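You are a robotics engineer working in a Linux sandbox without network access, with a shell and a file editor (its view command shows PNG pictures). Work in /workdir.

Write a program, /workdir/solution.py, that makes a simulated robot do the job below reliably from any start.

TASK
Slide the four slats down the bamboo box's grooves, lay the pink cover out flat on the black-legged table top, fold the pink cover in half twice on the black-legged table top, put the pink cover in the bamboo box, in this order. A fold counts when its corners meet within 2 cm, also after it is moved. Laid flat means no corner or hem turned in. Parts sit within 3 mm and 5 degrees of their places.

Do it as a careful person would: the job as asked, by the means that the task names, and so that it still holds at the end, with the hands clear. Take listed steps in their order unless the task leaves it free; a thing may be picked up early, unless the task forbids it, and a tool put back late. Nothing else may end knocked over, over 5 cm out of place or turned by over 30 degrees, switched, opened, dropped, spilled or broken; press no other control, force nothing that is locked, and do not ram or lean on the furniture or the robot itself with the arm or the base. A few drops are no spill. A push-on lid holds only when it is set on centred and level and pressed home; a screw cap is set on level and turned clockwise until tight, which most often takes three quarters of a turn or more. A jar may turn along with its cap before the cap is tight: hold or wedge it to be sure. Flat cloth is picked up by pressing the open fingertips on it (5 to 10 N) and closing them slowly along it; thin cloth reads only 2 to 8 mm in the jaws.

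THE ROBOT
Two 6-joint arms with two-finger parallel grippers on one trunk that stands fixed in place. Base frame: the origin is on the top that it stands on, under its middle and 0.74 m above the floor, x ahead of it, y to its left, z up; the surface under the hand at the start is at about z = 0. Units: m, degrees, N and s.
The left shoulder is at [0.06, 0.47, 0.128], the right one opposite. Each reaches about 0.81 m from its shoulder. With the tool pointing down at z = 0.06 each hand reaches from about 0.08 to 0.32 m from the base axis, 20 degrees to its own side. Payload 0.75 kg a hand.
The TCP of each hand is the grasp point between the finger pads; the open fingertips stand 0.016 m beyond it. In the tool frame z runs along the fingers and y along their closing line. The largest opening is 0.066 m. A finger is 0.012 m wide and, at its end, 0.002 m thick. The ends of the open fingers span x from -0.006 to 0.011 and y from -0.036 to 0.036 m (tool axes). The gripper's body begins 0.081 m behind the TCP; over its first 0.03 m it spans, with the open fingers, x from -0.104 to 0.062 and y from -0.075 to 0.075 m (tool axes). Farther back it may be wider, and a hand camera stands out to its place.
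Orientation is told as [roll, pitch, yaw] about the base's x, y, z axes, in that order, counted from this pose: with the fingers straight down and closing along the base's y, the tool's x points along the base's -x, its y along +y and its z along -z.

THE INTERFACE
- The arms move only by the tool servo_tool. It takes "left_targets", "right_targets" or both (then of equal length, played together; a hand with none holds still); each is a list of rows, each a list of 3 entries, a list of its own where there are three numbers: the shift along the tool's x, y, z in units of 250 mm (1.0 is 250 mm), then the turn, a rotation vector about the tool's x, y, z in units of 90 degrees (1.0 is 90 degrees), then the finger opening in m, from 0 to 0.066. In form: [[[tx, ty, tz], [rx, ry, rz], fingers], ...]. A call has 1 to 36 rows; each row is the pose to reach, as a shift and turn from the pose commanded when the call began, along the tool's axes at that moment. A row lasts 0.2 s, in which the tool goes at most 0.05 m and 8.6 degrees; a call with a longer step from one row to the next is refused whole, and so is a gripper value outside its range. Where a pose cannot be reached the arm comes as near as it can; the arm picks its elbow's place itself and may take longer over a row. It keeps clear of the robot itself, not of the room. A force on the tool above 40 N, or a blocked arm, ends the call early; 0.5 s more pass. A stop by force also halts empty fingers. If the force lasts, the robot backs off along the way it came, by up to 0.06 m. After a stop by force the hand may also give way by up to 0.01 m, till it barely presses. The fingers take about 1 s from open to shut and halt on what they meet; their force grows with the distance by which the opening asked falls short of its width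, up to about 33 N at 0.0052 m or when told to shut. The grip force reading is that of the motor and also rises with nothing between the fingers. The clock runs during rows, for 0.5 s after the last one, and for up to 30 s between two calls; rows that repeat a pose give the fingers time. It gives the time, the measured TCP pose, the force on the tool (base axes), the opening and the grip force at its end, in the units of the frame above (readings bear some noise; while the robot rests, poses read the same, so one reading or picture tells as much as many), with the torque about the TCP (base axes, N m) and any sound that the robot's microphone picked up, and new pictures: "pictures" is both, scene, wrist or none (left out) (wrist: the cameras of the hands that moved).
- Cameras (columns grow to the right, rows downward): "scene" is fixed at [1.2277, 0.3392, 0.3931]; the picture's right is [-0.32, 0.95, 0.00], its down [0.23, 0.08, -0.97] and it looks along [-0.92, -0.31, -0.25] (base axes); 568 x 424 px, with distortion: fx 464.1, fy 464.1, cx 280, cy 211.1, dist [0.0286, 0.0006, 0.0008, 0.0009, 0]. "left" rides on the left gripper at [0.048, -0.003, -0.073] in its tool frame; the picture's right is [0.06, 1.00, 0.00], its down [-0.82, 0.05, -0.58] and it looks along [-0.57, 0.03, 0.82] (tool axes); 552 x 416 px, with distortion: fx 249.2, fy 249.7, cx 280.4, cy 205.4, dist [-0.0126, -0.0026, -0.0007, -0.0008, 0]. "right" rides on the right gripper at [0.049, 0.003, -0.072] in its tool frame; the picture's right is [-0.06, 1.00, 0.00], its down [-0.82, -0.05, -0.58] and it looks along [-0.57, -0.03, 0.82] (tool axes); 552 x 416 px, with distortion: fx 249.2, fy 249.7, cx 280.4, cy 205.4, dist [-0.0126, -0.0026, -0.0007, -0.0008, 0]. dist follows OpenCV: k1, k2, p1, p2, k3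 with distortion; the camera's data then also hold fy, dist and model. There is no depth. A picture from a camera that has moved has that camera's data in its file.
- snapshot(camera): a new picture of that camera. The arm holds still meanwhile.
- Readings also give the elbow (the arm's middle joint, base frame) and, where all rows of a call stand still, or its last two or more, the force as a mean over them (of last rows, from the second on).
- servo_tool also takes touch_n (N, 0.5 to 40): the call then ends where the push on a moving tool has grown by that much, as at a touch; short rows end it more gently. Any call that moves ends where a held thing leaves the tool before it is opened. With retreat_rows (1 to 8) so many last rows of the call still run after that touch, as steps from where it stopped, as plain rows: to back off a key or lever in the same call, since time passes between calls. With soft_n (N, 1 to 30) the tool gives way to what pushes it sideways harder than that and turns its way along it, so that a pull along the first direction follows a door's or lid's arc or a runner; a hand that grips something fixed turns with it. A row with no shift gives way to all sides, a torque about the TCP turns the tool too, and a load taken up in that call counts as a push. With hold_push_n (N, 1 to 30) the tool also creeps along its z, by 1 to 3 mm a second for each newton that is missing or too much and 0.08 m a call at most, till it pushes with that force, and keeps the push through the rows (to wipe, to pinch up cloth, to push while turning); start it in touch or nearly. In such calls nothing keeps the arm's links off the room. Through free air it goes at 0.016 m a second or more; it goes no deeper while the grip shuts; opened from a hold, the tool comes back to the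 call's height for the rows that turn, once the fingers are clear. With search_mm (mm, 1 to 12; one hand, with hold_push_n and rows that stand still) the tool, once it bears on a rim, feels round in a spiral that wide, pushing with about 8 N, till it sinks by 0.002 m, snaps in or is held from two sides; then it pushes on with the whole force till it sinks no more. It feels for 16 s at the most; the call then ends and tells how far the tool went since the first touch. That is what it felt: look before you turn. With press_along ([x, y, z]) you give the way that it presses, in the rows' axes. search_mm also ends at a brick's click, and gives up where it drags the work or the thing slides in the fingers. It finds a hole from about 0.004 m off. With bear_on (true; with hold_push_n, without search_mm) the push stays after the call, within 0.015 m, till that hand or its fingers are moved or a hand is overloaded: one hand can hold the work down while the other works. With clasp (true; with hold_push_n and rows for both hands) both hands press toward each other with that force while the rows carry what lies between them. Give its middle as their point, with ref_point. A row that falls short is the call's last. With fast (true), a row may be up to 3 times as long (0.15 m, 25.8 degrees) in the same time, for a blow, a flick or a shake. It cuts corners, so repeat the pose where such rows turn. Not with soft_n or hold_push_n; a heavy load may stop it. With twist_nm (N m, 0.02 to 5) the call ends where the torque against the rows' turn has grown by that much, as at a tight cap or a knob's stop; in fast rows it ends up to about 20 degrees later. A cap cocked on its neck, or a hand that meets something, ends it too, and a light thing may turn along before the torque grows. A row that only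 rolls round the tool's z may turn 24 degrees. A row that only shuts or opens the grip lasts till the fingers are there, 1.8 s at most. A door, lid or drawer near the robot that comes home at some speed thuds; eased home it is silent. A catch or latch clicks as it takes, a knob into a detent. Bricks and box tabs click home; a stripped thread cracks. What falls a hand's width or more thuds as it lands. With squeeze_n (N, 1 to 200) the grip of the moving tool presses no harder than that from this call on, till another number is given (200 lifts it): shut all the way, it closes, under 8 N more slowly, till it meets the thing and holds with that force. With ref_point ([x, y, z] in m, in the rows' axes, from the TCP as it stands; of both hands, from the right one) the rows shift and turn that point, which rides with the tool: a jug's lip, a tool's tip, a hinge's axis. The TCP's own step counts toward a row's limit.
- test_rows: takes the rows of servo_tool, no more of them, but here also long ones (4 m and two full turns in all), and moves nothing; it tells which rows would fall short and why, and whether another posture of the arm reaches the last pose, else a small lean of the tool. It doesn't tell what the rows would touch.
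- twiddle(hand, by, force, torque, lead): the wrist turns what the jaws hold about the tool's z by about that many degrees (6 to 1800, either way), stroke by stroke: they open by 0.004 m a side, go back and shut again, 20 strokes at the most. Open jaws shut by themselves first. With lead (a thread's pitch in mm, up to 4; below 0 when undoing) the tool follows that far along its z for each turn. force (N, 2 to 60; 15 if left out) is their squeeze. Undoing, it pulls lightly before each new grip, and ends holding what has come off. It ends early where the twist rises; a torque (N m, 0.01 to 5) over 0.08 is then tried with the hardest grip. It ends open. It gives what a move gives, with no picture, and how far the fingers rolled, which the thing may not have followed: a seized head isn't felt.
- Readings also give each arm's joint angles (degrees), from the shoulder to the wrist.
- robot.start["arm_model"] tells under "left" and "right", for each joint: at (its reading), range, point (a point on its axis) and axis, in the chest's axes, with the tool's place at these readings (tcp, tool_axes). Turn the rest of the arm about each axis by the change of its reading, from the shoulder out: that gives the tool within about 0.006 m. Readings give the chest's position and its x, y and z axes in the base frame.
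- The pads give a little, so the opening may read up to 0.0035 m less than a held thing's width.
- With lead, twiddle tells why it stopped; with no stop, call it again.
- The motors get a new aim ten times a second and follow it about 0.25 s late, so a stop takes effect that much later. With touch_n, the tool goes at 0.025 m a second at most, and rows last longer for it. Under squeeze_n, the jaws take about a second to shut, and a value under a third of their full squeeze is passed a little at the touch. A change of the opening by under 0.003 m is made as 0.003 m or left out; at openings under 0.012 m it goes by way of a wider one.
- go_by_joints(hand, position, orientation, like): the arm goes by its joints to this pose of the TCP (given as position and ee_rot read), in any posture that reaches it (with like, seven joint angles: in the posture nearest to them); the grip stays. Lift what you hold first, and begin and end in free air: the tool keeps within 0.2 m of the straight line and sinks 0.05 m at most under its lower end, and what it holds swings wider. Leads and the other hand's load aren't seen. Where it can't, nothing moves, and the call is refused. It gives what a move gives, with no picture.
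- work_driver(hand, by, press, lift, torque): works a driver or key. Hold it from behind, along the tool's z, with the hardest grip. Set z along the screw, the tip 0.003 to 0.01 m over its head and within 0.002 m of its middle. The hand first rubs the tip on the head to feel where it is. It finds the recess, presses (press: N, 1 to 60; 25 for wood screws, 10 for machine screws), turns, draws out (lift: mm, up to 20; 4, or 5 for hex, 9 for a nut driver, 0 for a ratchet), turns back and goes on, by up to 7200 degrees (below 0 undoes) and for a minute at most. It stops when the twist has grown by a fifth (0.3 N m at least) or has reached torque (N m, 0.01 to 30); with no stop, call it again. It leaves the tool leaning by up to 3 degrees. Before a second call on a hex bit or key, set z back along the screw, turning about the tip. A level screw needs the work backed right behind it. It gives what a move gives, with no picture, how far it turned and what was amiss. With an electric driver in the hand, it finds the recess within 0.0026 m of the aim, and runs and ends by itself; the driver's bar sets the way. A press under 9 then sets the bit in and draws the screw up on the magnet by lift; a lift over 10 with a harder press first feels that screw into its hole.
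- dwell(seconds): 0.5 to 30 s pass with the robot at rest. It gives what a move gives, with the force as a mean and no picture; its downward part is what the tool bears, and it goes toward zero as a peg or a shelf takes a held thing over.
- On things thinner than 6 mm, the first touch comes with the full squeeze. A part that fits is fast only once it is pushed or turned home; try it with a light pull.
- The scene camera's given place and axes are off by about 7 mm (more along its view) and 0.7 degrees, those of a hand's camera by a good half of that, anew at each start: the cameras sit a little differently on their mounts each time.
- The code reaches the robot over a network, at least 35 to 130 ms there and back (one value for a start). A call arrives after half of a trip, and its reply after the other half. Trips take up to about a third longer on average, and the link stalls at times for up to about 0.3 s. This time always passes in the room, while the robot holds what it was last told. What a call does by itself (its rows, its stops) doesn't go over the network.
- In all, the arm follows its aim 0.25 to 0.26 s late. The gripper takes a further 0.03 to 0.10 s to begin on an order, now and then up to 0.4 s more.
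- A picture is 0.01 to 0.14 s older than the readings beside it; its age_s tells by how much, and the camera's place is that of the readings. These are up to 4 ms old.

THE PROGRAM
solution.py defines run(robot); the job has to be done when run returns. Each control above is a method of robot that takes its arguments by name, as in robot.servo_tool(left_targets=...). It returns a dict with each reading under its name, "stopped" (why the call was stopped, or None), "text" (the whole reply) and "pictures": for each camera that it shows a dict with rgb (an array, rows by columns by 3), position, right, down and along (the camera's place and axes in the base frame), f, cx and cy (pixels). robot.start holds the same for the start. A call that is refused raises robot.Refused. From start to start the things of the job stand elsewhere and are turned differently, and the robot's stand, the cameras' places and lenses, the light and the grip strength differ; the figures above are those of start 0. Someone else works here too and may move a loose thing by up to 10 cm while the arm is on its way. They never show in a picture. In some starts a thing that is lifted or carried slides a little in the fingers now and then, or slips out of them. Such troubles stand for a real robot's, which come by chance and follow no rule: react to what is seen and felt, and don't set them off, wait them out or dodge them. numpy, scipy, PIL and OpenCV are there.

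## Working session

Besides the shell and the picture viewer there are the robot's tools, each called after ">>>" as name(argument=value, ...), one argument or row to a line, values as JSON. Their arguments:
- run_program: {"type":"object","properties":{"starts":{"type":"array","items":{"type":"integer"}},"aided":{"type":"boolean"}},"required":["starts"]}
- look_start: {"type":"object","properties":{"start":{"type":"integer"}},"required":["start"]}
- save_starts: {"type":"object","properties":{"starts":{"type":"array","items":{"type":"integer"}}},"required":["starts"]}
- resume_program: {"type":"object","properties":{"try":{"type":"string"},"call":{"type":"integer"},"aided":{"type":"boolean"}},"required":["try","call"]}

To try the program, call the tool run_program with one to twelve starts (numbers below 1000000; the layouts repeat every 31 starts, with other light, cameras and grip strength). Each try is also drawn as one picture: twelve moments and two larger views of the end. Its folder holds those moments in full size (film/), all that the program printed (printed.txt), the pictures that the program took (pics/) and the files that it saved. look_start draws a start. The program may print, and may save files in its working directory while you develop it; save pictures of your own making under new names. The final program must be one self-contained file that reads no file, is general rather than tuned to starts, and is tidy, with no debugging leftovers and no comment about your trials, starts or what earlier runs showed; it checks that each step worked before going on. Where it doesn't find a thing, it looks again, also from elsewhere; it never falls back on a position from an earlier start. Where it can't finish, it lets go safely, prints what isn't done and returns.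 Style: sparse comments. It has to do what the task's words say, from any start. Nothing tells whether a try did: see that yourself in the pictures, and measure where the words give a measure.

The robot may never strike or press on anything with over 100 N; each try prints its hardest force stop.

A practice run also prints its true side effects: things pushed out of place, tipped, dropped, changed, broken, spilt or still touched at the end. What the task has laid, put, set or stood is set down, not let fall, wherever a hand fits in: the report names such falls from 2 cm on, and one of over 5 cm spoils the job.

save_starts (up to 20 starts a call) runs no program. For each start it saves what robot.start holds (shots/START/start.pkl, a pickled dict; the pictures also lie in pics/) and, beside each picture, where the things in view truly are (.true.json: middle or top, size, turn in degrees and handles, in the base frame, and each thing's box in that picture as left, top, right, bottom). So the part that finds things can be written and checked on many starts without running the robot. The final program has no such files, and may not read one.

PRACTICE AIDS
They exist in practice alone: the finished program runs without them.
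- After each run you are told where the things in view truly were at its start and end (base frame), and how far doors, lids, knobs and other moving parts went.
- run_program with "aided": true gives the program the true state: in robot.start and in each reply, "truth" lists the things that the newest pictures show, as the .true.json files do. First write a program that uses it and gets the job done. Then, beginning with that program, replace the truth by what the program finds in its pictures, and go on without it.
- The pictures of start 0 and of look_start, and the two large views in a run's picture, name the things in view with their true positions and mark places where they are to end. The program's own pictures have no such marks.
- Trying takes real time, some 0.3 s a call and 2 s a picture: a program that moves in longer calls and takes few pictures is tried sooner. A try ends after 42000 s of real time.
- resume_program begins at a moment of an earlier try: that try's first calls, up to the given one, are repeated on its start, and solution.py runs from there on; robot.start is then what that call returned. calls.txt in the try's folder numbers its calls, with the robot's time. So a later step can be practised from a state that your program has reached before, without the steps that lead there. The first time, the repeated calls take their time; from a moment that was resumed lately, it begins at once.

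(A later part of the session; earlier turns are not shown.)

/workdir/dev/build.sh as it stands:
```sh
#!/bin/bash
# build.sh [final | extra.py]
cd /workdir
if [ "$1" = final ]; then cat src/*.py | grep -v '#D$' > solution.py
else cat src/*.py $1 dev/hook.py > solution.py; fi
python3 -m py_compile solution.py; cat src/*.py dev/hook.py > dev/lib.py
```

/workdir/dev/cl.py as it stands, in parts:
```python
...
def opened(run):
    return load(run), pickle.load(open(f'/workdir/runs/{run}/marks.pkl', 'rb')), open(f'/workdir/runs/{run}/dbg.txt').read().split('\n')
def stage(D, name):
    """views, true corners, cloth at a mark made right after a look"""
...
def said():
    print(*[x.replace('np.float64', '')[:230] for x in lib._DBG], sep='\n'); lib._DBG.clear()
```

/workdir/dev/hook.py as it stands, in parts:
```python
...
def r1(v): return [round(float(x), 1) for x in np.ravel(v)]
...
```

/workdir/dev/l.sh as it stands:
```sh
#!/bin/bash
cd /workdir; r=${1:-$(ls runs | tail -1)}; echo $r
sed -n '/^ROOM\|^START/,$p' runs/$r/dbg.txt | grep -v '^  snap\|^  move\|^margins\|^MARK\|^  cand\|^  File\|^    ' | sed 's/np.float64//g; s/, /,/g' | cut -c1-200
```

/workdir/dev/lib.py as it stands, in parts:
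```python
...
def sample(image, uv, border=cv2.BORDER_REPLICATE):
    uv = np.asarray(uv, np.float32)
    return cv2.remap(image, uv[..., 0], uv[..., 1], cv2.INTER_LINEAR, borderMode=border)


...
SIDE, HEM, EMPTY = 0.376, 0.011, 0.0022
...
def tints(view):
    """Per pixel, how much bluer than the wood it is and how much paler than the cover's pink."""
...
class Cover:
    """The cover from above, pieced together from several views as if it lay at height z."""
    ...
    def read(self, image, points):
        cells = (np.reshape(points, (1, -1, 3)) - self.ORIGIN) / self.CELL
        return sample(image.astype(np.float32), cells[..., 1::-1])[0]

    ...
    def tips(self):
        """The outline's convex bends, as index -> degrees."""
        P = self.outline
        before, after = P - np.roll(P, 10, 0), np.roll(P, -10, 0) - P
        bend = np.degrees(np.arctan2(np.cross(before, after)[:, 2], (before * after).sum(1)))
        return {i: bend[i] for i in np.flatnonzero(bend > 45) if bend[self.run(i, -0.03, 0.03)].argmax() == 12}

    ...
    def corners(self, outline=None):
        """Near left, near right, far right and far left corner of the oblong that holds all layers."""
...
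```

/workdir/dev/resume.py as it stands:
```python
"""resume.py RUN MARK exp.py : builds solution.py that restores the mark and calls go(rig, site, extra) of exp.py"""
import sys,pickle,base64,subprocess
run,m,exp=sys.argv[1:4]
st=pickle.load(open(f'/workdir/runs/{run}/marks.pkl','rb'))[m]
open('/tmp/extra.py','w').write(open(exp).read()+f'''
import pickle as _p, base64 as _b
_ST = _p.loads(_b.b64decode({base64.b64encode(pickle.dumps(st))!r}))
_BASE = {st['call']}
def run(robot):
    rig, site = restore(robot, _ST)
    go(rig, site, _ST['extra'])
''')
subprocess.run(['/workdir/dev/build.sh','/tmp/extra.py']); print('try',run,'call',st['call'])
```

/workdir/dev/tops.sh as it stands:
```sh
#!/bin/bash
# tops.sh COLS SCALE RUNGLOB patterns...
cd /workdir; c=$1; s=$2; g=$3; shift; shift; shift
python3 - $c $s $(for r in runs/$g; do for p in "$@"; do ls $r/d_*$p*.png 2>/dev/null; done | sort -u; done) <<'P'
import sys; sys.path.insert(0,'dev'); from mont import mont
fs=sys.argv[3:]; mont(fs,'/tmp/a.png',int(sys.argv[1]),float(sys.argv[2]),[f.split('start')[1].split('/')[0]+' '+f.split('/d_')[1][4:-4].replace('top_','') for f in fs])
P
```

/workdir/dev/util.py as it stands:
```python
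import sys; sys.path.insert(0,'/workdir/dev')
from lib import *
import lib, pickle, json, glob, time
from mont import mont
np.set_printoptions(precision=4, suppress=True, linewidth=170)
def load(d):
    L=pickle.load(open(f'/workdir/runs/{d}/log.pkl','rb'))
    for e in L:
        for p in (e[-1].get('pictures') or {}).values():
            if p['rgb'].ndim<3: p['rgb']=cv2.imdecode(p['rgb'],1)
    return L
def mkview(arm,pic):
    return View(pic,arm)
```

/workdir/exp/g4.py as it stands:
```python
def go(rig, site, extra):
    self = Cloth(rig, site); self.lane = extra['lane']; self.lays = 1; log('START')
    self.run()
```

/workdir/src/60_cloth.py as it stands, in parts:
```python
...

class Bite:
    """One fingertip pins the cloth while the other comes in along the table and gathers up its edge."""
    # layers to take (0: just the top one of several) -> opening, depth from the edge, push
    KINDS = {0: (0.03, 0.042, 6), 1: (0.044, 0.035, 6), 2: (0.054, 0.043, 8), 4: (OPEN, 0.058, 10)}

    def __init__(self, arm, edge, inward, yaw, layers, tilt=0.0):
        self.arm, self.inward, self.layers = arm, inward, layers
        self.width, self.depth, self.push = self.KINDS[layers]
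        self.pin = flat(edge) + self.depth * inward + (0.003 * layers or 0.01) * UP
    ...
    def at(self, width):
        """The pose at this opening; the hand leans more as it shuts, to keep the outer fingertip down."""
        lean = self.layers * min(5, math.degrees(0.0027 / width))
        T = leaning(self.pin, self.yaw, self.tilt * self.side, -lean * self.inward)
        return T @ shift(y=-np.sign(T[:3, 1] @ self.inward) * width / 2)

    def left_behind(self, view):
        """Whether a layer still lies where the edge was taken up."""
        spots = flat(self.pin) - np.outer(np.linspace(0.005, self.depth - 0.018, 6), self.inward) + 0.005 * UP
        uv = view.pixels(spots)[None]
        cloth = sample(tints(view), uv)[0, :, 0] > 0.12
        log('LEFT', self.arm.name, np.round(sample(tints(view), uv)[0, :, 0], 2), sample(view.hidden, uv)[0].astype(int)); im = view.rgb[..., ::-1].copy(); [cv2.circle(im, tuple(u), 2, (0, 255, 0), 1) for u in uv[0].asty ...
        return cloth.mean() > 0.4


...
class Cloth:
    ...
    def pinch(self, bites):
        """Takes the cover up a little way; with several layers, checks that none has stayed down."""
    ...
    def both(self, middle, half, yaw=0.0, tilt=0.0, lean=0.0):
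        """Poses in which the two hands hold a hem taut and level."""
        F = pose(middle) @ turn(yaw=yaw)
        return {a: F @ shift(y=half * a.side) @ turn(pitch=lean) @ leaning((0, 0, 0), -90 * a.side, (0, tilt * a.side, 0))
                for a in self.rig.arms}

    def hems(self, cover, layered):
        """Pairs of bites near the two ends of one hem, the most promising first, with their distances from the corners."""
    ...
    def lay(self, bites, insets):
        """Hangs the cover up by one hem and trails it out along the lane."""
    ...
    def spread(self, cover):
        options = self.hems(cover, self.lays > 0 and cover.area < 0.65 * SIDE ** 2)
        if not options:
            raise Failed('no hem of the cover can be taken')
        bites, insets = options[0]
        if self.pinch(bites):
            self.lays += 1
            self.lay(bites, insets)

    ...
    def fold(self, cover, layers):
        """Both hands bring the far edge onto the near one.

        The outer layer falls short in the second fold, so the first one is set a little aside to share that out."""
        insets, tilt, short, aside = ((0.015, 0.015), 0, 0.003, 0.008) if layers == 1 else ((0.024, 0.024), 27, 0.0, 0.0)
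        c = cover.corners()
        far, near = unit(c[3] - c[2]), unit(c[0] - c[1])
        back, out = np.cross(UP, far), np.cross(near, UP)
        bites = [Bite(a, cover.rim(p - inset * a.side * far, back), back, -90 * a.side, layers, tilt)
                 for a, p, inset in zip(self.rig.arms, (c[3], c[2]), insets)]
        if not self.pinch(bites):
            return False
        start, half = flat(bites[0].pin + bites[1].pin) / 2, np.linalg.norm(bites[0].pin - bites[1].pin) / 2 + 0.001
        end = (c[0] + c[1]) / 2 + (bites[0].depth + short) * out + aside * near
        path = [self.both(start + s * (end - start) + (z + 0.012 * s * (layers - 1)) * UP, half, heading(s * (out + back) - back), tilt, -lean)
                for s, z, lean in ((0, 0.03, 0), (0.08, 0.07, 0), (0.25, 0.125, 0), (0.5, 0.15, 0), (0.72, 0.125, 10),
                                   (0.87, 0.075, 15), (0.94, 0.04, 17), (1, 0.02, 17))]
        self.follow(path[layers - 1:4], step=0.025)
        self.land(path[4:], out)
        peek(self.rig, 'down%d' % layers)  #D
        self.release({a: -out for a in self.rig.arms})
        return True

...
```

View /tmp/a.png

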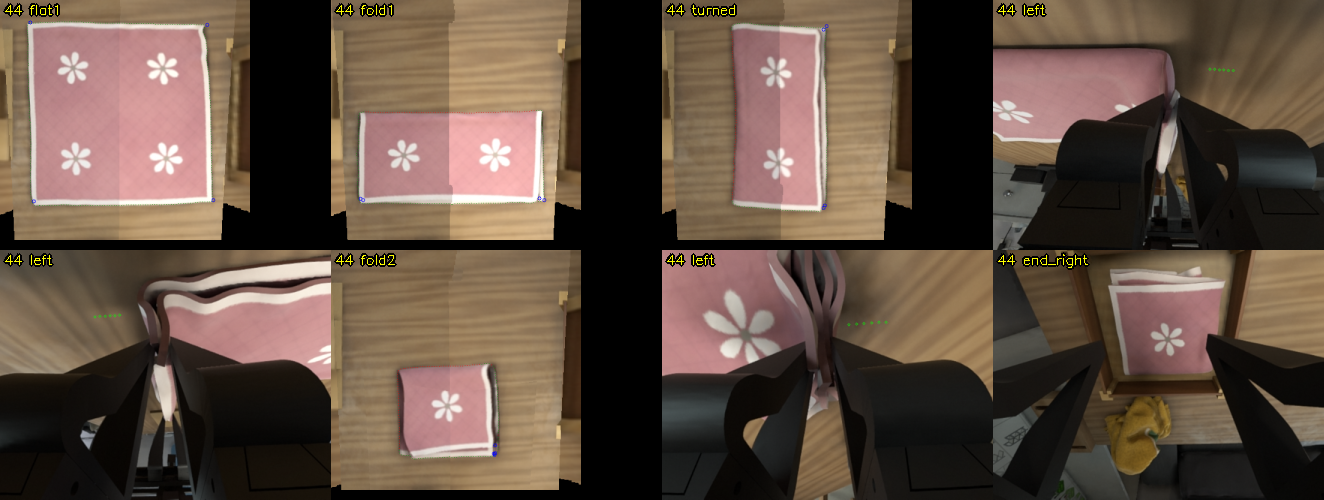

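```bash
cd /workdir && cat dev/cl.py dev/t34.py; sed -n '/    def hems/,/    def is_flat/p' src/60_cloth.py
```

```text
from util import *
import re, ast
def opened(run):
    return load(run), pickle.load(open(f'/workdir/runs/{run}/marks.pkl', 'rb')), open(f'/workdir/runs/{run}/dbg.txt').read().split('\n')
def stage(D, name):
    """views, true corners, cloth at a mark made right after a look"""
    L, M, dbg = D; st = M[name]
    k = [i for i, l in enumerate(dbg) if l.startswith('SEEN ' + name + ' ')][-1]; n = int(dbg[k].split()[2])
    snaps = [l.split() for l in dbg[:k] if l.startswith('  snap')][-n:]
    rig, site = restore(None, st); views = []
    for _, i, cam in snaps:
        a = getattr(rig, cam); views.append(View(L[int(i)][2]['pictures'][cam], a))
    t = [x for x in L[int(i)][2].get('truth', []) if x['name'] == 'pink cover']
    cl = Cloth(rig, site); cl.lane = st['extra'].get('lane', cl.lane)
    return views, np.array(t[0]['own_corners']) if t else None, cl
def grid(x0, x1, y0, y1, res, z):
    X, Y = np.meshgrid(np.arange(x0, x1, res), np.arange(y0, y1, res), indexing='ij')
    return np.stack([X, Y, 0 * X + z], -1)
def said():
    print(*[x.replace('np.float64', '')[:230] for x in lib._DBG], sep='\n'); lib._DBG.clear()
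from cl import *
D=opened('038_start2')
for st in ('flat0','flat1','fold1','turned','fold2'):
    vs,t,cl=stage(D,st); c=Cover(vs,0.004 if 'flat' in st else 0.009); print(st,r1(c.corners()[:,:2]*1e3),r1(c.face()[:,:2]*1e3)); cl.hems(c,'flat' not in st); cl.is_flat(c); said()
    def hems(self, cover, layered):
        """Pairs of bites near the two ends of one hem, the most promising first, with their distances from the corners."""
        options, tips = [], cover.tips()
        for i, j in itertools.permutations(tips, 2):
            length = (j - i) % len(cover.outline) * cover.STEP
            if not 0.16 < length < SIDE + 0.08:
                continue
            merit = 4 * cover.hem[cover.run(i, 0, length)].mean() - 12 * max(0, abs(length - SIDE) - 0.015)
            merit -= sum(tips[k] > 70 for k in cover.run(i, 0.04, length - 0.04) if k in tips)
            spots = []
            for k, way in ((i, 1), (j, -1)):
                clean = 65 < tips[k] < 110 and cover.hem[cover.run(k, -0.03, 0.03)].mean() > 0.9
                inset = 0.015 + 0.015 * layered if clean else 0.07
                point, inward = cover.line(cover.run(k, way * max(0.01, inset - 0.03), way * (inset + 0.04)))
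                along = way * np.cross(inward, UP)
                edge = point + along * (inset - along @ (point - cover.outline[k]))
                merit += 0.5 * clean + cover.hem[cover.run(k, way * (inset - 0.015), way * (inset + 0.015))].mean()
                spots.append((edge, inward, inset))
            for sense in (1, -1):
                left, right = spots[::sense]
                span = left[0] - right[0] + 0.04 * (left[1] - right[1])
                tilt = np.clip(270 * (0.245 - np.linalg.norm(span)), 0, 30)
                if np.linalg.norm(span) > 0.13 and unit(span)[1] > -0.2:
                    bites = [Bite(a, edge, inward, heading(sense * inward) - 90 * a.side, 0 if layered else 1, tilt)
                             for a, (edge, inward, _) in zip(self.rig.arms, (left, right))]
                    if all(b.margin > 6 and self.roomy(b) for b in bites):
                        cost = sum(b.tilt for b in bites) / 100 - unit(span)[1] - 0.1 * sense - merit
                        options.append((cost, bites, (left[2], right[2])))
        options.sort(key=lambda o: o[0])
        log('HEMS', [(round(-m, 2), [r1(b.pin[:2] * 1e3) + [round(b.yaw)] for b in bs], h) for m, bs, h in options[:3]])  #D
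        return [o[1:] for o in options]

    def roomy(self, bite):
        """Whether the open fingers keep off the box and the robot's trunk."""
        points = carry(bite.start, [(0, y * (bite.width / 2 + 0.025), 0) for y in (-1, 1)])
        inside = np.abs(carry(inv(self.site.places['box']), points)[:, :2]).max(1) < BOX_HALF + 0.008
        return not inside.any() and np.linalg.norm(bite.pin[:2]) > 0.12

    def lay(self, bites, insets):
        """Hangs the cover up by one hem and trails it out along the lane."""
        y, half = self.lane + 0.7 * (insets[1] - insets[0]), (SIDE - sum(insets)) / 2
        self.follow([{b.arm: reaching(b.arm, b.pin + 0.045 * UP, b.yaw, b.tilt * b.side) for b in bites}], step=0.02)
        x = (bites[0].pin[0] + bites[1].pin[0]) / 2
        self.follow([self.both((0.4 * x + 0.07, y, 0.23), half - 0.002, 0, 20), self.both((0.08, y, 0.37), half, 0, 32)], hold=3, step=0.03)
        peek(self.rig, 'hang')  #D
        path = [self.both((x, y, z), half, 0, tilt, lean) for x, z, tilt, lean in
                ((0.12, 0.345, 30, 0), (0.22, 0.27, 25, 0), (0.34, 0.15, 12, 3), (0.44, 0.05, 3, 3), (0.49, 0.016, 0, 3))]
        self.follow(path[:2], step=0.025)
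        self.follow(path[2:], step=0.02, hold=1)
        log('LAID', [(a.width, r1((a.pose - a.goal)[:3, 3] * 1e3)) for a in self.rig.arms])  #D
        self.release({a: np.array([0.5, 0, 0]) for a in self.rig.arms}, 0.03)

    def is_flat(self, cover):
```

```bash
cd /workdir && python3 - <<'E'
s=open('src/60_cloth.py').read()
s=s.replace('''                inset = 0.015 + 0.015 * layered if clean else 0.07
''','''                inset = 0.015 + 0.015 * layered if clean else 0.07 if whole else 0.025
''')
s=s.replace('''            spots = []
''','''            spots, whole = [], length > 0.24
''')
s=s.replace('''                        options.append((cost, bites, (left[2], right[2])))
''','''                        apart = SIDE - left[2] - right[2] if whole else np.linalg.norm(span)
                        options.append((cost, bites, apart / 2, 0.7 * (right[2] - left[2])))
''')
s=s.replace('''[r1(b.pin[:2] * 1e3) + [round(b.yaw)] for b in bs], h) for m, bs, h in options[:3]''','''[r1(b.pin[:2] * 1e3) + [round(b.yaw)] for b in bs], round(h, 3)) for m, bs, h, _ in options[:3]''')
s=s.replace('''"""Pairs of bites near the two ends of one hem, the most promising first, with their distances from the corners."""''','''"""Pairs of bites on one hem, the most promising first, with half their span and how far that is off centre."""''')
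s=s.replace('''    def lay(self, bites, insets):''','''    def lay(self, bites, half, aside):''')
s=s.replace('''        y, half = self.lane + 0.7 * (insets[1] - insets[0]), (SIDE - sum(insets)) / 2
''','''        y, least = self.lane + aside, 270 * (0.245 - 2 * half)
''')
s=s.replace("self.both((0.4 * x + 0.07, y, 0.23), half - 0.002, 0, 20)","self.both((0.4 * x + 0.07, y, 0.23), half - 0.002, 0, max(20, least))")
s=s.replace("path = [self.both((x, y, z), half, 0, tilt, lean) for","path = [self.both((x, y, z), half, 0, max(tilt, least), lean) for")
s=s.replace('''        bites, insets = options[0]
        if self.pinch(bites):
            self.lays += 1
            self.lay(bites, insets)''','''        if self.pinch(options[0][0]):
            self.lays += 1
            self.lay(*options[0])''')
s=s.replace("cloth = sample(tints(view), uv)[0, :, 0] > 0.12","cloth = sample(tints(view), uv)[0, :, 0] > 0.17")
s=s.replace("lean = self.layers * min(5, math.degrees(0.0027 / width))","lean = min(CAP[self.layers], math.degrees(0.003 * self.layers / width))")
s=s.replace("class Bite:","CAP = {0: 0, 1: 3, 2: 6, 4: 20}\n\n\nclass Bite:")
open('src/60_cloth.py','w').write(s)
E
dev/build.sh; cd dev; cat > t40.py <<'E'
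from cl import *
for r in ('039_start31','039_start47'):
    D=opened(r); vs,t,cl=stage(D,'flat0'); c=Cover(vs,0.004); cl.hems(c,False); tp=list(c.tips()); print(np.diff(tp+[tp[0]+len(c.outline)])*2.5); said()
D=opened('042_start44')
for st in ('fold1','turned','fold2'):
    vs,t,cl=stage(D,st); c=Cover(vs,0.009); cl.hems(c,True); said()
E
python3 t40.py
```

```text
[137.5  82.5 175.  182.5 247.5  52.5  65. ]
HEMS [((6.85), [[451.2, 3.3, -74], [372.3, -155.0, 28]], 0.145), ((4.69), [[451.2, 3.3, -74], [416.1, -169.5, -47]], 0.118), ((3.45), [[307.8, -45.1, -58], [396.8, -151.7, 131]], 0.145)]
[135.   87.5 170.  190.  247.5  52.5  70. ]
HEMS [((6.83), [[447.2, 4.7, -75], [368.9, -154.5, 28]], 0.145), ((4.53), [[447.2, 4.7, -75], [411.8, -173.5, -52]], 0.118), ((3.84), [[304.1, -54.3, -61], [395.4, -156.3, 125]], (0.068))]
HEMS [((8.1), [[177.6, 119.1, -89], [179.9, -203.0, 92]], 0.158), ((1.19), [[283.0, 80.3, -90], [284.0, -161.4, 91]], 0.118)]
HEMS [((7.1), [[152.3, -89.8, -2], [470.2, -88.9, 179]], 0.158), ((4.83), [[468.6, 39.3, -94], [460.3, -98.5, 87]], (0.069)), ((0.29), [[438.7, 19.6, -177], [203.7, 17.6, -1]], 0.118)]
HEMS [((5.01), [[167.6, 32.2, -97], [168.5, -98.0, 90]], (0.065)), ((3.29), [[274.8, -6.2, -88], [161.5, -91.9, -1]], 0.138), ((3.08), [[239.0, 22.1, -179], [168.5, -98.0, 90]], 0.138)]
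```

```bash
cd /workdir && sed -i 's/merit -= sum(tips\[k\] > 70 for k/merit -= 3 * sum(tips[k] > 70 for k/' src/60_cloth.py && sed -i 's/short, aside = ((0.015, 0.015), 0, 0.003, 0.008) if layers == 1 else ((0.024, 0.024), 27, 0.0, 0.0)/short, aside = ((0.015, 0.015), 0, 0.003, 0.009) if layers == 1 else ((0.024, 0.024), 27, 0.0, 0.0)/' src/60_cloth.py && python3 dev/resume.py 042_start44 fold2 exp/g4.py
```

```text
try 042_start44 call 317
```

>>> resume_program(
  try="042_start44",
  call=317,
  aided=true,
)

```text
start 44: the program ran to its end; ended at 886 s after 132 calls; force stops 0; side effects: none; picture: runs/043_start44/film.png
truly, at the start (base frame, m): side slat middle [0.368, 0.353, 0.034], turned -1.0 degrees; side slat middle [0.367, 0.303, 0.034], turned -1.0 degrees; side slat middle [0.367, 0.253, 0.034], turned -1.0 degrees; side slat middle [0.366, 0.203, 0.034], turned -1.0 degrees; pink cover middle [0.355, -0.059, 0.021], its own corners [[0.281, 0.054, 0.04], [0.318, -0.106, 0.003], [0.369, -0.193, 0.003], [0.449, 0.079, 0.01]], 32% lying open; bamboo box top [0.305, -0.4, 0.009], turned 0.0 degrees; slat insert middle [0.367, 0.278, 0.012], turned -91.0 degrees; bamboo box middle [0.305, -0.4, 0.031], turned -90.0 degrees; yellow t-shirt middle [0.594, -0.5, 0.035], its own corners (two of the hem, then the upper outer ends) [[0.513, -0.495, 0.002], [0.589, -0.477, 0.001], [0.61, -0.598, 0.001], [0.533, -0.427, 0.003]], the middle of its top edge [0.686, -0.552, 0.002], 17% lying open
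truly, at the end (base frame, m): side slat middle [0.321, -0.287, 0.035], turned 178.0 degrees; side slat middle [0.442, -0.416, 0.035], turned -92.0 degrees; side slat middle [0.191, -0.408, 0.035], turned -92.0 degrees; side slat middle [0.313, -0.537, 0.035], turned 178.0 degrees; pink cover middle [0.323, -0.41, 0.022], its own corners [[0.232, -0.488, 0.036], [0.228, -0.49, 0.012], [0.216, -0.483, 0.016], [0.225, -0.486, 0.027]], 26% lying open; black-legged table top top [0.29, -0.05, 0.0], turned -90.0 degrees; bamboo box top [0.316, -0.412, 0.009], turned -2.0 degrees; bamboo box middle [0.316, -0.412, 0.031], turned -92.0 degrees; slat insert middle [0.367, 0.278, 0.012], turned -91.0 degrees; yellow t-shirt middle [0.594, -0.5, 0.035], its own corners (two of the hem, then the upper outer ends) [[0.513, -0.495, 0.002], [0.589, -0.477, 0.001], [0.61, -0.598, 0.001], [0.533, -0.427, 0.003]], the middle of its top edge [0.686, -0.552, 0.002], 17% lying open
```

```bash
cd /workdir && dev/l.sh | grep -v '^SEEN\|^LEFT\|^DOWN\|^LAID' | cut -c1-150; dev/tops.sh 5 0.55 $(ls runs | tail -1) top_ end_right
```

```text
043_start44
START
ROOM [183.4,-268.1,-15.5]
TRUE flat1 [[136,-133,8],[152,-132,23],[135,-130,19],[132,-131,14]] 0.27 0.038 {}
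FLAT [190.2,198.9,191.5,198.2] 0.267 [9.8] [12.2] 134 31 [1.9]
HEMS [((3.39),[[152.7,-88.6,-1],[291.9,-84.3,-174]],(0.07))]
  STOP ['right hand out of reach,approached as far as the arm can: row 14 (row 14: the arm would meet the other arm; short by 0.01 m and 3.0 degrees)'
  STOP ['right hand out of reach,approached as far as the arm can: row 1 (row 1: the arm would meet the other arm; short by 0.036 m and 5.0 degrees)',
  STOP ['right hand out of reach,approached as far as the arm can: row 15 (row 15: the arm would meet the other arm; short by 0.004 m and 1.0 degrees)
PINCH [('left',0.0026,28,14,[6.7,-0.5,5.3]),('right',0.0,28,36,[17.2,-13.8,2.5])]
  STOP ['right hand out of reach,approached as far as the arm can: row 1 (row 1: the arm would meet the other arm; short by 0.011 m and 4.0 degrees)',
TRUE flat1 [[139,-134,7],[160,-130,22],[141,-130,18],[134,-132,13]] 0.26 0.038 {}
FLAT [191.7,202.9,191.8,199.8] 0.271 [8.3] [10.8] 136 75 [1.6]
HEMS [((4.06),[[159.5,-89.6,-2],[298.6,-86.4,-177]],(0.07)),((3.93),[[244.6,19.1,-179],[167.4,-91.6,93]],(0.138)),((3.86),[[298.6,-86.4,-177],[159.5,-
  STOP ['right hand out of reach,approached as far as the arm can: row 13 (row 13: the arm would meet the other arm; short by 0.011 m and 3.0 degrees)
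  STOP ['right hand out of reach,approached as far as the arm can: row 1 (row 1: the arm would meet the other arm; short by 0.032 m and 5.0 degrees)']
  STOP ['right hand out of reach,approached as far as the arm can: row 14 (row 14: the arm would meet the other arm; short by 0.003 m and 0.0 degrees)
PINCH [('left',0.0037,29,14,[4.6,0.3,5.4]),('right',0.0,29,37,[17.5,-15.5,1.9])]
  STOP ['right hand out of reach,approached as far as the arm can: row 1 (row 1: the arm would meet the other arm; short by 0.012 m and 4.0 degrees)',
  STOP ['left hand out of reach,approached as far as the arm can: row 9 (row 9: the arm would meet the other arm; short by 0.009 m and 0.0 degrees)']
  STOP ['left hand out of reach,approached as far as the arm can: row 1 (row 1: the arm would meet the other arm; short by 0.014 m and 2.0 degrees)']
TRUE flat1 [[142,-141,8],[164,-135,22],[142,-140,20],[137,-139,15]] 0.26 0.038 {}
FLAT [224.0,214.7,240.2,203.8] 0.334 [22.4] [11.3] 177 30 [6.9]
HEMS [((5.06),[[136.4,56.2,-82],[151.8,-100.5,96]],(0.079)),((3.97),[[149.2,-98.6,-7],[297.9,-91.8,-175]],(0.075)),((2.54),[[142.2,10.0,-85],[254.5,-9
PINCH [('left',0.0,24,13,[-10.3,-1.5,-5.5]),('right',0.0063,24,17,[-6.9,-3.6,4.2])]
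TRUE flat1 [[146,-141,7],[166,-142,24],[146,-140,18],[142,-138,13]] 0.26 0.036 {}
FLAT [187.2,197.3,190.4,201.0] 0.266 [8.2] [11.5] 135 39 [4.0]
HEMS [((6.52),[[160.3,-20.0,-84],[294.9,-89.1,-174]],(0.138)),((-1.6),[[199.5,11.1,4],[287.1,-99.9,102]],(0.138)),((-2.39),[[285.5,15.5,-179],[155.1,7
PINCH [('left',0.0033,25,19,[-6.7,-5.0,5.8]),('right',0.0044,25,36,[2.2,-3.6,3.1])]
TRUE hang [[88,-245,148],[43,-60,320],[75,104,129],[52,-127,3]] 0.13 0.364 {}
  STOP ["right hand out of reach,approached as far as the arm can: row 1 (row 1: the arm can't take that pose from this posture; short by 0.0 m and 6.
TRUE flat2 [[301,-273,13],[398,-36,14],[323,169,5],[121,-124,3]] 0.73 0.042 {}
FLAT [358.8,283.1,372.9,261.4] 0.737 [60.6] [29.2] 60 12 [-35.4]
HEMS [((7.93),[[336.7,141.9,-123],[153.7,-125.9,58]],(0.173)),((5.4),[[148.2,-100.4,-31],[316.7,-192.1,84]],(0.146))]
PINCH [('left',0.0041,0,41,[-3.6,0.5,0.4]),('right',0.0044,0,45,[-2.6,2.7,0.7])]
TRUE hang [[134,-223,32],[143,127,27],[89,137,354],[84,-230,359]] 0.09 0.386 {}
TRUE flat3 [[149,-244,3],[150,134,3],[517,140,11],[526,-238,8]] 1.0 0.011 {}
FLAT [380.1,383.2,381.2,378.4] 1.027 [3.7] [5.8] 0 0 [1.4]
PINCH [('left',0.003,0,16,[1.2,-4.1,5.9]),('right',0.007,0,26,[4.1,-0.6,0.9])]
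TRUE down1 [[157,-246,3],[150,132,3],[179,146,35],[180,-230,42]] 0.53 0.042 {}
TRUE fold1 [[157,-246,3],[150,132,3],[156,143,7],[156,-232,9]] 0.53 0.017 {}
FOLDED 1 [395.2,190.2,382.7,190.6] 1.001 [[18,-14],[14,26],[-1,17],[-2,-14]]
TRUE turned [[509,-132,3],[133,-133,3],[123,-125,7],[495,-131,9]] 0.51 0.016 {}
FOLDED 1 [195.8,389.5,194.0,382.6] 0.993 [[12,0],[14,24],[-19,20],[-13,0]]
PINCH [('left',0.0111,27,16,[5.1,1.8,2.0]),('right',0.0067,27,26,[5.6,-2.0,3.9])]
TRUE down2 [[165,-135,34],[135,-134,3],[125,-126,7],[159,-131,50]] 0.26 0.052 {}
TRUE fold2 [[139,-134,22],[135,-134,3],[125,-126,8],[131,-133,18]] 0.26 0.035 {}
FOLDED 2 [204.5,193.6,196.7,192.3] 1.004 [[16,-1],[21,23],[0,17],[0,0]]
sight right box 0.86 502 0.51 [-0.5,-1.1,0.3] [-0.26 -0.06 -0.17]
PINCH [('right',0.0089,0,26,[-1.6,-3.9,-2.1])]
TRUE shang [[255,-23,320],[249,-22,286],[240,-16,302],[248,-25,317]] 0.1 0.32 {}
TRUE end [[232,-488,36],[228,-490,12],[216,-483,16],[225,-486,27]] 0.26 0.047 {}
real time 850 cpu 8
```

View /tmp/a.png

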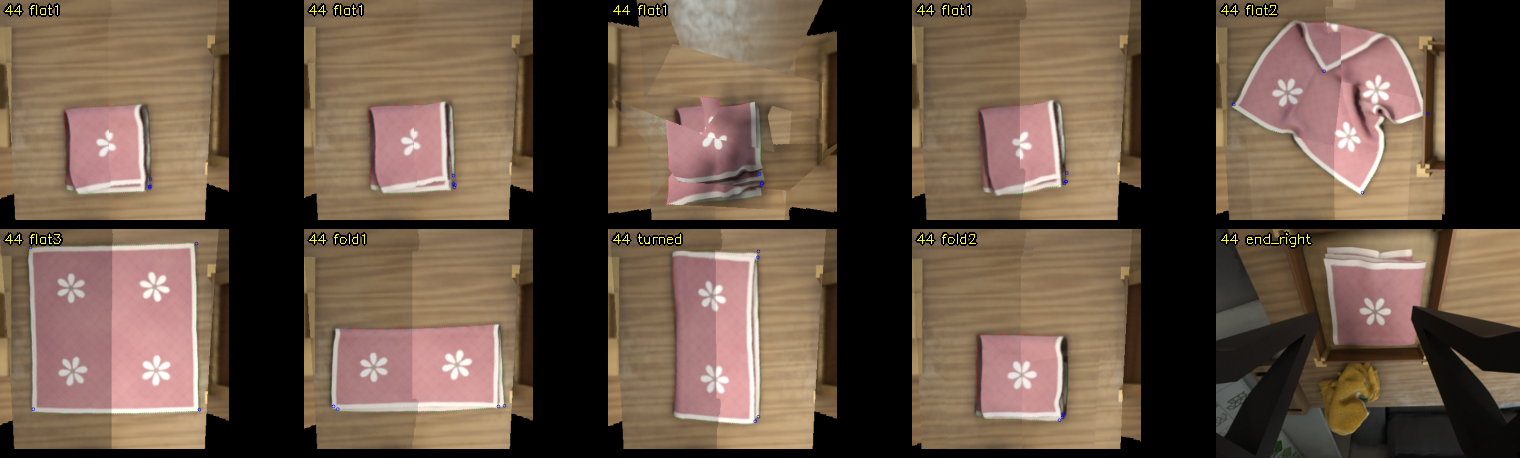

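```bash
cd /workdir && cat src/40_slats.py; cat dev/sl.py | head -30; python3 dev/sl.py 039_start40 | cut -c1-200 | tail -22
```

```text
# ---------------------------------------------------------------- the slats

class Slats:
    """One hand draws each slat from the rack and passes it to the other, which slides it into the box."""
    GIVE = tool((0.093, 0, 0.013), 0, 20)
    TAKE = tool((-0.021, 0, 0.012), 180, 7)
    AJAR = 0.03
    RIM = LEDGE - FLOOR

    def __init__(self, rig, site):
        self.rig, self.site = rig, site
        self.giver, self.taker = site.nearest['rack'], site.nearest['box']
        self.link = np.eye(4)
        self.box = self.seat = self.side = self.flip = self.taken = self.held = self.slip = None

    @staticmethod
    def holds(arm):
        return 0.002 < arm.width < 0.009

    def keep(self, arm):
        if not self.holds(arm):
            raise Failed('a slat slipped from the %s hand' % arm.name)

    def draw_out(self):
        rig, site, arm = self.rig, self.site, self.giver
        for _ in range(4):
            rack = site.places['rack']
            rig.move({arm: vantage(rack[:3, 3], wrap(heading(rack[:3, 0]), 180), 10, 0.27)}, grip=OPEN, hold=2)
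            fit = site.sight(arm, 'rack')
            if np.linalg.norm(gap(rack, fit.T)[:3]) > 0.02:
                continue
            slot = min(site.slots, key=lambda k: arm.side * (fit.T @ slot_pose(k))[1, 3])
            slat = fit.T @ slot_pose(slot)
            grasp = slat @ turn(yaw=180 * (slat[0, 0] < 0)) @ self.GIVE
            rig.move({arm: shift(z=0.045) @ grasp}, grip=self.AJAR)
            if rig.move({arm: grasp}, step=0.015, touch_n=14):
                rig.settle({arm: grasp}, 0.0015)
                rig.grip({arm: 0.0})
                if self.holds(arm):
                    rig.move({arm: shift(z=0.075) @ grasp}, step=0.02)
                    if self.holds(arm):
                        return site.slots.remove(slot)
            rig.grip({arm: self.AJAR})
            rig.move({arm: shift(z=0.075) @ grasp})
        raise Failed('no slat could be drawn from the rack')

    def rehearse(self, side):
        """Sights the box from just above where the next slat goes, in the posture that will insert it."""
        arm = self.taker
        for _ in range(3):
            seat = self.site.places['box'] @ wall_pose(side)
            self.side, self.flip = side, turn(yaw=180 * (seat[:3, 0] @ (seat[:3, 3] - arm.shoulder) > 0))
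            self.rig.move({arm: seat @ self.flip @ vantage((0.02, 0, 0), 180, 10, 0.26)}, grip=OPEN, hold=2)
            self.set_box(self.site.sight(arm, 'box').T)
            if np.linalg.norm(gap(seat, self.seat)[:3]) < 0.02:
                break

    def set_box(self, box):
        self.box, self.seat = box, box @ wall_pose(self.side) @ self.flip

    def pass_over(self):
        rig, giver, taker = self.rig, self.giver, self.taker
        spot = shift(0.3, 0.07 * taker.side, 0.16) @ turn(yaw=90 * giver.side)
        rig.move({giver: [shift(0.3, 0.14 * giver.side, 0.16) @ turn(yaw=45 * giver.side) @ self.GIVE, spot @ self.GIVE]})
        for roll in (30, 42, 20):
            self.keep(giver)
            rig.move({taker: spot @ turn(roll=roll * giver.side) @ vantage((0.02, 0, 0), 180, 35, 0.23)}, grip=OPEN, hold=2)
            view, guess, A = rig.look(taker), giver.pose @ inv(self.GIVE), adjoint(self.GIVE)
            fit = best_fit(view, slat_shape(view, guess), guess, spread(3, 1) + A @ spread((3, 0, 3), (0, 4, 0)) @ A.T, 0.8, 20)
            e = gap(guess, fit.T); log('pass', round(fit.score, 2), fit.count, r1(e[:3] * 1e3), np.round(np.degrees(e[3:]), 2)); show('pass', draw(fit))  #D
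            if fit.score < 0.55:
                continue
            given, grasp = inv(giver.pose) @ fit.T, fit.T @ self.TAKE
            rig.move({taker: [grasp @ shift(z=-0.06), grasp]}, grip=self.AJAR, step=0.025)
            rig.settle({taker: grasp}, 0.0012)
            rig.grip({taker: 0.0})
            if self.holds(taker):
                self.held = nudge(gap(taker.pose, giver.pose @ given @ self.TAKE) * [1, 0, 1, 0, 1, 0]) @ inv(self.TAKE)
                rig.grip({giver: self.AJAR})
                return rig.move({giver: giver.goal @ shift(z=-0.06)})
            rig.grip({taker: self.AJAR})
            rig.move({taker: grasp @ shift(z=-0.06)})
        raise Failed('a slat could not be passed from hand to hand')

    def check_grip(self):
        """Measures the slat's sideways place in the jaws with that hand's own camera."""
        view = self.rig.look(self.taker)
        T = view.hand @ self.held
        fit = Fit(view, slat_shape(view, T), T, spread((0.01, 1.5, 0.01), (0.01, 0.01, 0.7)))
        e = gap(view.hand @ self.held, fit.T); log('own', round(fit.score, 2), fit.count, r1(e[:3] * 1e3), np.round(np.degrees(e[3:]), 2))  #D
        if fit.score > 0.5:
            self.held = inv(view.hand) @ fit.T
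        self.taken, self.slip = self.held, np.zeros(2)

    def post_watcher(self):
        middle, wall = self.box[:3, 3], self.seat[:3, 3]
        for share in (0.45, 0.3, 0.15, 0):
            eye = middle + [share * (middle - wall)[0], 0.34 * self.giver.side, 0]
            yaw = heading(0.3 * middle + 0.7 * wall - eye)
            T = shift(eye[0], eye[1]) @ turn(yaw=yaw) @ tool((0.085, 0, 0.17), 0, -52)
            if self.giver.margin(T) > 12:
                break
        self.rig.move({self.giver: T}, grip=OPEN, hold=3)

    def outline(self, box, T, slips, pad=np.eye(4)):
        """Fits the slat, which has risen and pivoted about pad from pose T by one of these slips."""
        poses = np.array([T @ shift(z=rise) @ pad @ turn(pitch=pivot) @ inv(pad) for rise, pivot in slips])
        shape = slat_shape(box.view, poses[len(poses) // 2], box.T)
        offsets = [shift(x, y) for x in (-0.0015, 0, 0.0015) for y in (-0.0015, 0, 0.0015)]
        merit = np.array([edge_strength(box.view, shape, poses @ offset) for offset in offsets])
        j, k = np.unravel_index(merit.argmax(), merit.shape)
        T = poses[k] @ offsets[j]
        return Fit(box.view, slat_shape(box.view, T, box.T), T, spread((1.2, 1, 0.8), (0.5, 0.3, 0.2)), (2, 2)), np.array(slips[k])

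    def ends(self, slat):
        """Heights of a slat's lower corners above the narrow part of the grooves."""
        return carry(inv(self.box) @ slat, np.array([(1, 0, -1), (-1, 0, -1)]) * SLAT / 2)[:, 2] - LEDGE

    def watch(self, first=False):
        """Follows the box and the slat's slip in the jaws with the free hand's camera."""
        self.keep(self.taker)
        box = self.site.sight(self.giver, 'box')
        link = gap(box.T, self.box)
        if first and np.linalg.norm(link[:3]) < 0.006 and abs(link[5]) < 0.03:
            self.link = nudge(link)
        self.set_box(box.T @ self.link)
        log('   link', r1(link[:3] * 1e3), r1(np.degrees(link[3:])))  #D
        hand = box.T @ inv(self.box) @ self.taker.pose
        slips = [self.slip + (rise, pivot) for rise in np.arange(-0.014, 0.0141, 0.001) for pivot in np.arange(-10, 10.1, 0.5)]
        fit, slip = self.outline(box, hand @ self.taken, slips, pose((inv(self.taken) @ shift(z=0.006))[:3, 3]))
        if fit.score > 0.45:
            self.slip, self.held = slip, self.taken @ nudge(gap(hand @ self.taken, fit.T) * [1, 0, 1, 0, 1, 0])
        e = gap(self.seat, self.taker.pose @ self.held); log('   ends', r1(self.ends(self.taker.pose @ self.held) * 1e3), 'est', r1(e[:3] * 1e3 + [0, 0, 35]), r1(np.degrees(e[3:])), 'fit', round(fit.score, 2), r1(slip * [1e3, 1]), 'true', [(t['centre'], t['yaw'], t['tilt']) for t in truth('side slat') if t['centre'][1] < -0.2 and np.linalg.norm(np.subtract(t['centre'][:2], self.seat[:2, 3])) < 0.05], [t['centre'][:2] for t in truth('bamboo box')]); show('watch', draw(fit))  #D
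        return self.ends(self.taker.pose @ self.held)

    def at(self, height, along=0.0, tilt=0.0):
        return self.seat @ nudge([along, 0, height, 0, tilt, 0]) @ inv(self.held)

    def jiggle(self, depth, tilt, toward, size, count=19):
        """Lowers the slat lightly, leaning toward one end and sweeping the other one sideways."""
        arm, path = self.taker, []
        start = gap(self.seat, arm.pose @ self.held) * [0, 0, 1, 0, 1, 0]
        goal = np.array([0, 0, self.RIM - depth, 0, tilt, 0])
        for k in range(1, count + 1):
            swing = 0.5 * size * math.sin(2 * math.pi * k / 8) * min(1, (count - k) / 3)
            shake = np.array([(1.2 * size - 0.0014) * toward, swing, 0, 0, 0, -toward * swing / (SLAT[0] / 2)])
            path.append(self.seat @ nudge(start + (goal - start) * min(1, k / (0.75 * count)) + shake) @ inv(self.held))
        self.rig.move({arm: path}, trust=0.5)
        if arm.force[2] > 3.5:
            arm.aim = shift(z=-0.5 * (arm.pose - arm.goal)[2, 3] - max(0, arm.force[2] - 6) / 1500) @ arm.aim

    def thread(self):
        """Feels first one end of the slat into its groove, then the other."""
        above = self.at(self.RIM + 0.011, -0.002, 0.045)
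        self.rig.move({self.taker: above}, hold=1)
        self.rig.settle({self.taker: above}, 0.001, 0.12)
        pivot, tries = self.slip[1], [0, 0, 0]
        while True:
            ends = self.watch()
            if ends.max() < -0.014:
                return True
            stage = 2 if ends.max() < -0.006 else int(ends.min() < -0.0025)
            tries[stage] += 1
            size = 0.0025 + 0.0005 * tries[stage]
            if abs(self.slip[1] - pivot) > 11 or tries[stage] > 4:
                return False
            if stage == 0:
                self.jiggle(-0.5 * max(ends[0], 0) * (ends[0] < 0.005), 0.045, -1, size)
            elif stage == 1:
                toward = np.clip((ends[1] - ends[0]) / 0.004, -1, 1) * (ends.max() > -0.0015)
                self.jiggle(0.005 - min(ends.max(), 0), 0, toward, size)
            else:
                self.jiggle(0.023, 0, 0, 0.001, 8)

    def level(self):
        """Stands the slat on the posts, beside the grooves, to turn it back straight in the jaws."""
        rig, arm = self.rig, self.taker
        beside = self.seat @ shift(0, 0.006, POST_TOP - FLOOR)
        rig.move({arm: shift(z=0.008) @ beside @ inv(self.held)}, hold=1)
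        self.held, self.slip = self.taken @ shift(z=self.slip[0]), self.slip * [1, 0]
        rig.move({arm: shift(z=-0.003) @ beside @ inv(self.held)}, step=0.003, spin=1.5, trust=0, hold=1)
        rig.move({arm: self.at(self.RIM + 0.02)}, hold=1)

    def insert(self):
        rig, arm = self.rig, self.taker
        rig.move({arm: [self.at(0.12), self.at(self.RIM + 0.02)]})
        self.post_watcher()
        self.check_grip()
        for attempt in range(5):
            self.watch(attempt == 0)
            if self.thread():
                rig.move({arm: self.at(-0.005)}, step=0.002, trust=0, touch_n=8)
                if self.watch().max() < 0.012 - self.RIM:
                    rig.grip({arm: self.AJAR})
                    return rig.move({arm: shift(z=0.08) @ arm.goal})
            rig.move({arm: shift(z=0.015 - self.ends(arm.pose @ self.held).min()) @ arm.goal}, step=0.01, hold=1)
            self.level()
        raise Failed('a slat would not go down its grooves')

    def press_home(self):
        """Checks that the slat stands on the box's floor, and presses its higher end down if not."""
        rig, arm = self.rig, self.taker
        for _ in range(3):
            box = self.site.sight(self.giver, 'box')
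            self.set_box(box.T @ self.link)
            slips = [(rise, pivot) for rise in np.arange(-0.002, 0.0161, 0.001) for pivot in np.arange(-3, 3.1, 0.5)]
            fit, _ = self.outline(box, box.T @ inv(self.box) @ self.seat, slips)
            ends = self.ends(self.box @ inv(box.T) @ fit.T) + self.RIM
            log('   home', r1(ends * 1e3), round(fit.score, 2), fit.count)  #D
            if ends.mean() < 0.003 and fit.score > 0.45:
                return
            top = self.seat @ shift(-0.03, 0, SLAT[2] / 2 + TIP) @ pose(R=self.TAKE[:3, :3])
            rig.move({arm: shift(z=0.03) @ top}, grip=0.0, hold=4)
            rig.move({arm: shift(z=-0.006) @ top}, step=0.003, touch_n=10)
            rig.move({arm: shift(z=0.06) @ top})
        print('A slat may not be fully home.')

    def run(self):
        box = self.site.places['box']
        for side in sorted(range(4), key=lambda k: self.giver.side * (box @ wall_pose(k))[1, 3]):
            self.draw_out()
            self.rehearse(side)
            self.pass_over()
            self.insert()
            self.press_home()
            self.site.walls.append(side)


import re,sys
for d in sys.argv[1:]:
    print('\n==',d,end=''); F=''
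    for t in open(f'/workdir/runs/{d}/dbg.txt'):
        if t.startswith('pass'): print('\nP',t.split()[1],end=' ')
        if t.startswith('watch'): print('\n  W',re.sub(r'\s+',' ',t[6:].split('link')[0]),end=' ')
        m=re.search(r"\('r', \[.*?\], \[(.*?)\], \[.*?\], (.*?), \[.*?, .*?, (.*?)\]\)",t)
        if m: F='%.0fN'%float(m[3])+' dz%.0f'%float(m[1].split(',')[2])
        if 'STOP' in t and 'touch' not in t: print('STOP',t[8:90].strip(),end=' ')
        if 'home' in t: print(t.strip(),end=' ')
        m=re.search(r'ends \[(.*?), (.*?)\] est \[(.*?), (.*?), (.*?)\].*true (.*)',t)
        if m:
            k=re.search(r'\(\[.*?, .*?, (.*?)\], .*?, (\d+)\)',m[6])
            print('%.0f,%.0f %s%s|'%(float(m[1]),float(m[2]),F.split(' ')[0]+' s'+re.search(r'fit .*? \[(.*?)\]',t)[1].replace('.0','').replace(' ',''),' (%.0f/%s)'%(float(k[1])*1e3-float(m[5]),k[2]) if k else ''),end=' ')

== 039_start40STOP 'stopped in row 1 (left hand): the held thing left the tool; the commanded pose is 
P 0.0 
```

```bash
cd /workdir && sed -n '/^box\|^rack/,$p' runs/039_start40/dbg.txt | cut -c1-230 | head -40; python3 dev/sl.py 039_start47 | cut -c1-900; grep -l "left the tool" runs/*/dbg.txt | tr '\n' ' '; ls runs | wc -l
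```

```text
rack [295.7, 273.4] 24.47
box [303.6, -398.0] 0.12
  move 60.7 6 None ('l', [275.9, 264.8, 183.9], [-0.1, 0.3, 0.0], [0.2, -0.3, 0.1], 0.066, [-2.6, 2.5, -1.0])
  snap 41 left
sight left rack 0.86 769 0.86 [-0.2, -0.0, 0.6] [-0.18  0.14 -0.06]
  move 62.5 5 None ('l', [410.2, 242.2, 94.9], [-1.0, -1.5, 2.3], [0.1, -0.2, -0.1], 0.0301, [-4.2, 2.8, -0.8])
  move 65.1 3 None ('l', [411.0, 244.3, 47.5], [-0.2, 0.6, -0.1], [0.1, 0.0, 0.1], 0.0301, [0.8, -0.9, 2.0])
  move 66.2 1 None ('l', [410.7, 244.5, 45.9], [-0.5, 0.8, -1.7], [0.0, 0.1, -0.1], 0.005, [-0.4, 0.5, 3.2])
  move 67.6 4 None ('l', [411.0, 243.9, 118.2], [-0.3, 0.2, -4.4], [-0.5, 0.4, -0.1], 0.005, [0.8, -0.7, -3.3])
  move 69.5 7 None ('r', [263.0, -521.8, 205.8], [-1.2, 1.3, -2.3], [-0.2, 0.5, -0.0], 0.066, [0.7, -0.2, 1.5])
  snap 47 right
sight right box 0.83 528 0.83 [-0.1, 0.1, 0.0] [ 0.12 -0.09  0.04]
  move 72.4 10 None ('l', [300.6, 25.6, 177.1], [0.6, 2.6, 4.1], [0.1, 0.2, 0.2], 0.0034, [-2.1, 4.8, -0.9])
  move 73.6 17 stopped in row 1 (left hand): the held thing left the tool; the commanded pose is now the measured one ('r', [262.8, -517.9, 204.9], [0.0, 0.0, 0.0], [0.0, 0.0, 0.0], 0.066, [-0.6, -0.2, -0.3])
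  STOP ['stopped in row 1 (left hand): the held thing left the tool; the commanded pose is now the measured one']
  snap 50 right
pass 0.0 0 [0.0, 0.0, 0.0] [0. 0. 0.]
Traceback (most recent call last):
  File "solution.py", line 1380, in run
    try: _run(_Rec(robot))
         ~~~~^^^^^^^^^^^^^
  File "solution.py", line 1348, in run
    Slats(rig, site).run(); mark('slats', rig, site)
    ~~~~~~~~~~~~~~~~~~~~^^
  File "solution.py", line 942, in run
    self.pass_over()
    ~~~~~~~~~~~~~~^^
  File "solution.py", line 785, in pass_over
    self.keep(giver)
    ~~~~~~~~~^^^^^^^
  File "solution.py", line 741, in keep
    raise Failed('a slat slipped from the %s hand' % arm.name)
<run_path>.Failed: a slat slipped from the left hand

real time 115 cpu 14

== 039_start47
P 0.83 16,14 0N s-1,0 (1/1)| 5,16 -0N s-1,0 (0/2)| -5,3 0N s-1,-0.5 (0/1)| -4,-2 0N s-2,-0.5 (1/0)| -8,-9 0N s-2,-0.5 (0/0)| -23,-24 1N s-2,-0.5 (1/0)| STOP "stopped in row 17 (right hand): the force on the tool changed by as much as was a -53,-52 3N s-3,-0.5 (2/0)| home [-1.8, -1.7] 0.84 75 
P 0.91 16,14 1N s2,0 (-1/1)| 5,17 -0N s2,0.5 (-2/3)| 7,2 -0N s1,-3.5 (-1/1)| 1,5 0N s1,-5 (-1/0)| -2,4 1N s2,-6 (-1/1)| -15,5 2N s2,-1 (-2/4)| -15,-1 1N s2,2.5 (-1/2)| -12,-6 0N s2,4 (0/1)| -5,-14 0N s2,2 (-0/2)| 19,18 0N s2,-0.5 (-0/0)| 4,17 0N s1,0.5 (-0/3)| 2,13 0N s1,0.5 (0/3)| -2,10 1N s2,1 (-0/2)| -2,5 0N s2,0 (-1/1)| -5,5 -0N s2,-0.5 (0/2)| -9,5 4N s2,2.5 (-1/3)| -10,5 4N s3,6 (-2/3)| -12,2 3N s2,9.5 (-1/4)| -16,6 1N s4,15 (-1/4)| 16,17 -0N s4,0 (-2/1)| 5,15 -0N s2,0 (-1/3)| 4,4 6N s3,-3 (-2/1)| -2,4 0N s2,-4 (0/1)| -3,5 1N s2,-4.5 (-1/1)| -11,4 3N s3,-1 (-1/4)| -17,0 1N s3,3.5 (-1/3)| -10,-5 -0N s3,4.5 (-1/1)| -9,-9 0N s2,4.5 (0/2)| -20,-27 -0N s2,3 (-0/2)| STOP "stopped in row 17 (right hand): the force on the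 tool changed by as much as was a -49,-47 6N s4,3.5 (-3/0)| home [0.4, 2.2] 0.61 147 
P 0.94 16,12 2N s-0,-1 (-0/1)| 4,17 2N s-0,0 (-0/3)| 1,6 0N s-1,-1.5 (1/1)| -4,7 -0N s-1,-2 (0/2)| -15,2 0N s-0,2.5 (0/4)| -11,4 1N s1,5.5 (-0/3)| -14,3 -0N s2,10.5 (-1/5)| 21,20 1N s1,-1 (-0/0)| 4,16 0N s-0,-0.5 (0/3)| 2,3 0N s-0,-2.5 (-0/1)| -4,7 0N s-0,-2.5 (0/3)| -15,4 -1N s1,1.5 (-0/4)| -16,3 2N s1,6.5 (0/5)| -12,-0 1N s1,9.5 (-0/3)| -6,-5 0N s2,9 (-1/0)| 17,20 0N s1,0.5 (1/0)| 7,14 0N s1,0 (0/2)| -1,3 0N s1,-1.5 (0/1)| -4,4 -1N s1,-2 (0/2)| -14,3 2N s1,2 (1/4)| -14,2 2N s1,6 (1/4)| -9,-0 2N s2,8 (-0/2)| -12,-4 -0N s-0,10 (2/1)| 22,21 -0N s1,0 (0/0)| 8,17 1N s2,-0.5 (-1/3)| 2,2 6N s1,-3 (-0/0)| -1,5 0N s1,-4 (-1/2)| -5,6 -1N s1,-4 (-0/3)| -14,4 1N s3,0 (-2/5)| -14,-2 0N s1,3 (1/2)| -6,-6 0N s2,3 (0/1)| -11,-11 -0N s2,3 (0/1)| -32,-30 0N s-4,4 (6/1)| -47,-53 2N s-1,2.5 (1/0)| home [2.2, 1.8] 0.81 148 
P 0.93 20,20 1N s3,0.5 (-2/0)| 6,16 1N s3,0.5 (-2/2)| -1,5 -0N s2,-1 (-2/2)| -6,6 -1N s2,-1 (-2/3)| -5,0 0N s2,0 (-2/2)| -5,-4 -1N s2,0.5 (-1/0)| -10,-10 -0N s2,0.5 (-1/1)| -23,-24 2N s2,0.5 (-1/1)| STOP "stopped in row 17 (right hand): the force on the tool changed by as much as was a -51,-52 3N s1,0 (1/0)| home [-0.3, -0.4] 0.99 152 STOP 'left hand out of reach, approached as far as the arm can: row 1 (row 1: the arm i 
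runs/015_start2/dbg.txt runs/018_start2/dbg.txt runs/022_start2/dbg.txt runs/031_start13/dbg.txt runs/039_start34/dbg.txt runs/039_start36/dbg.txt runs/039_start40/dbg.txt 79
```

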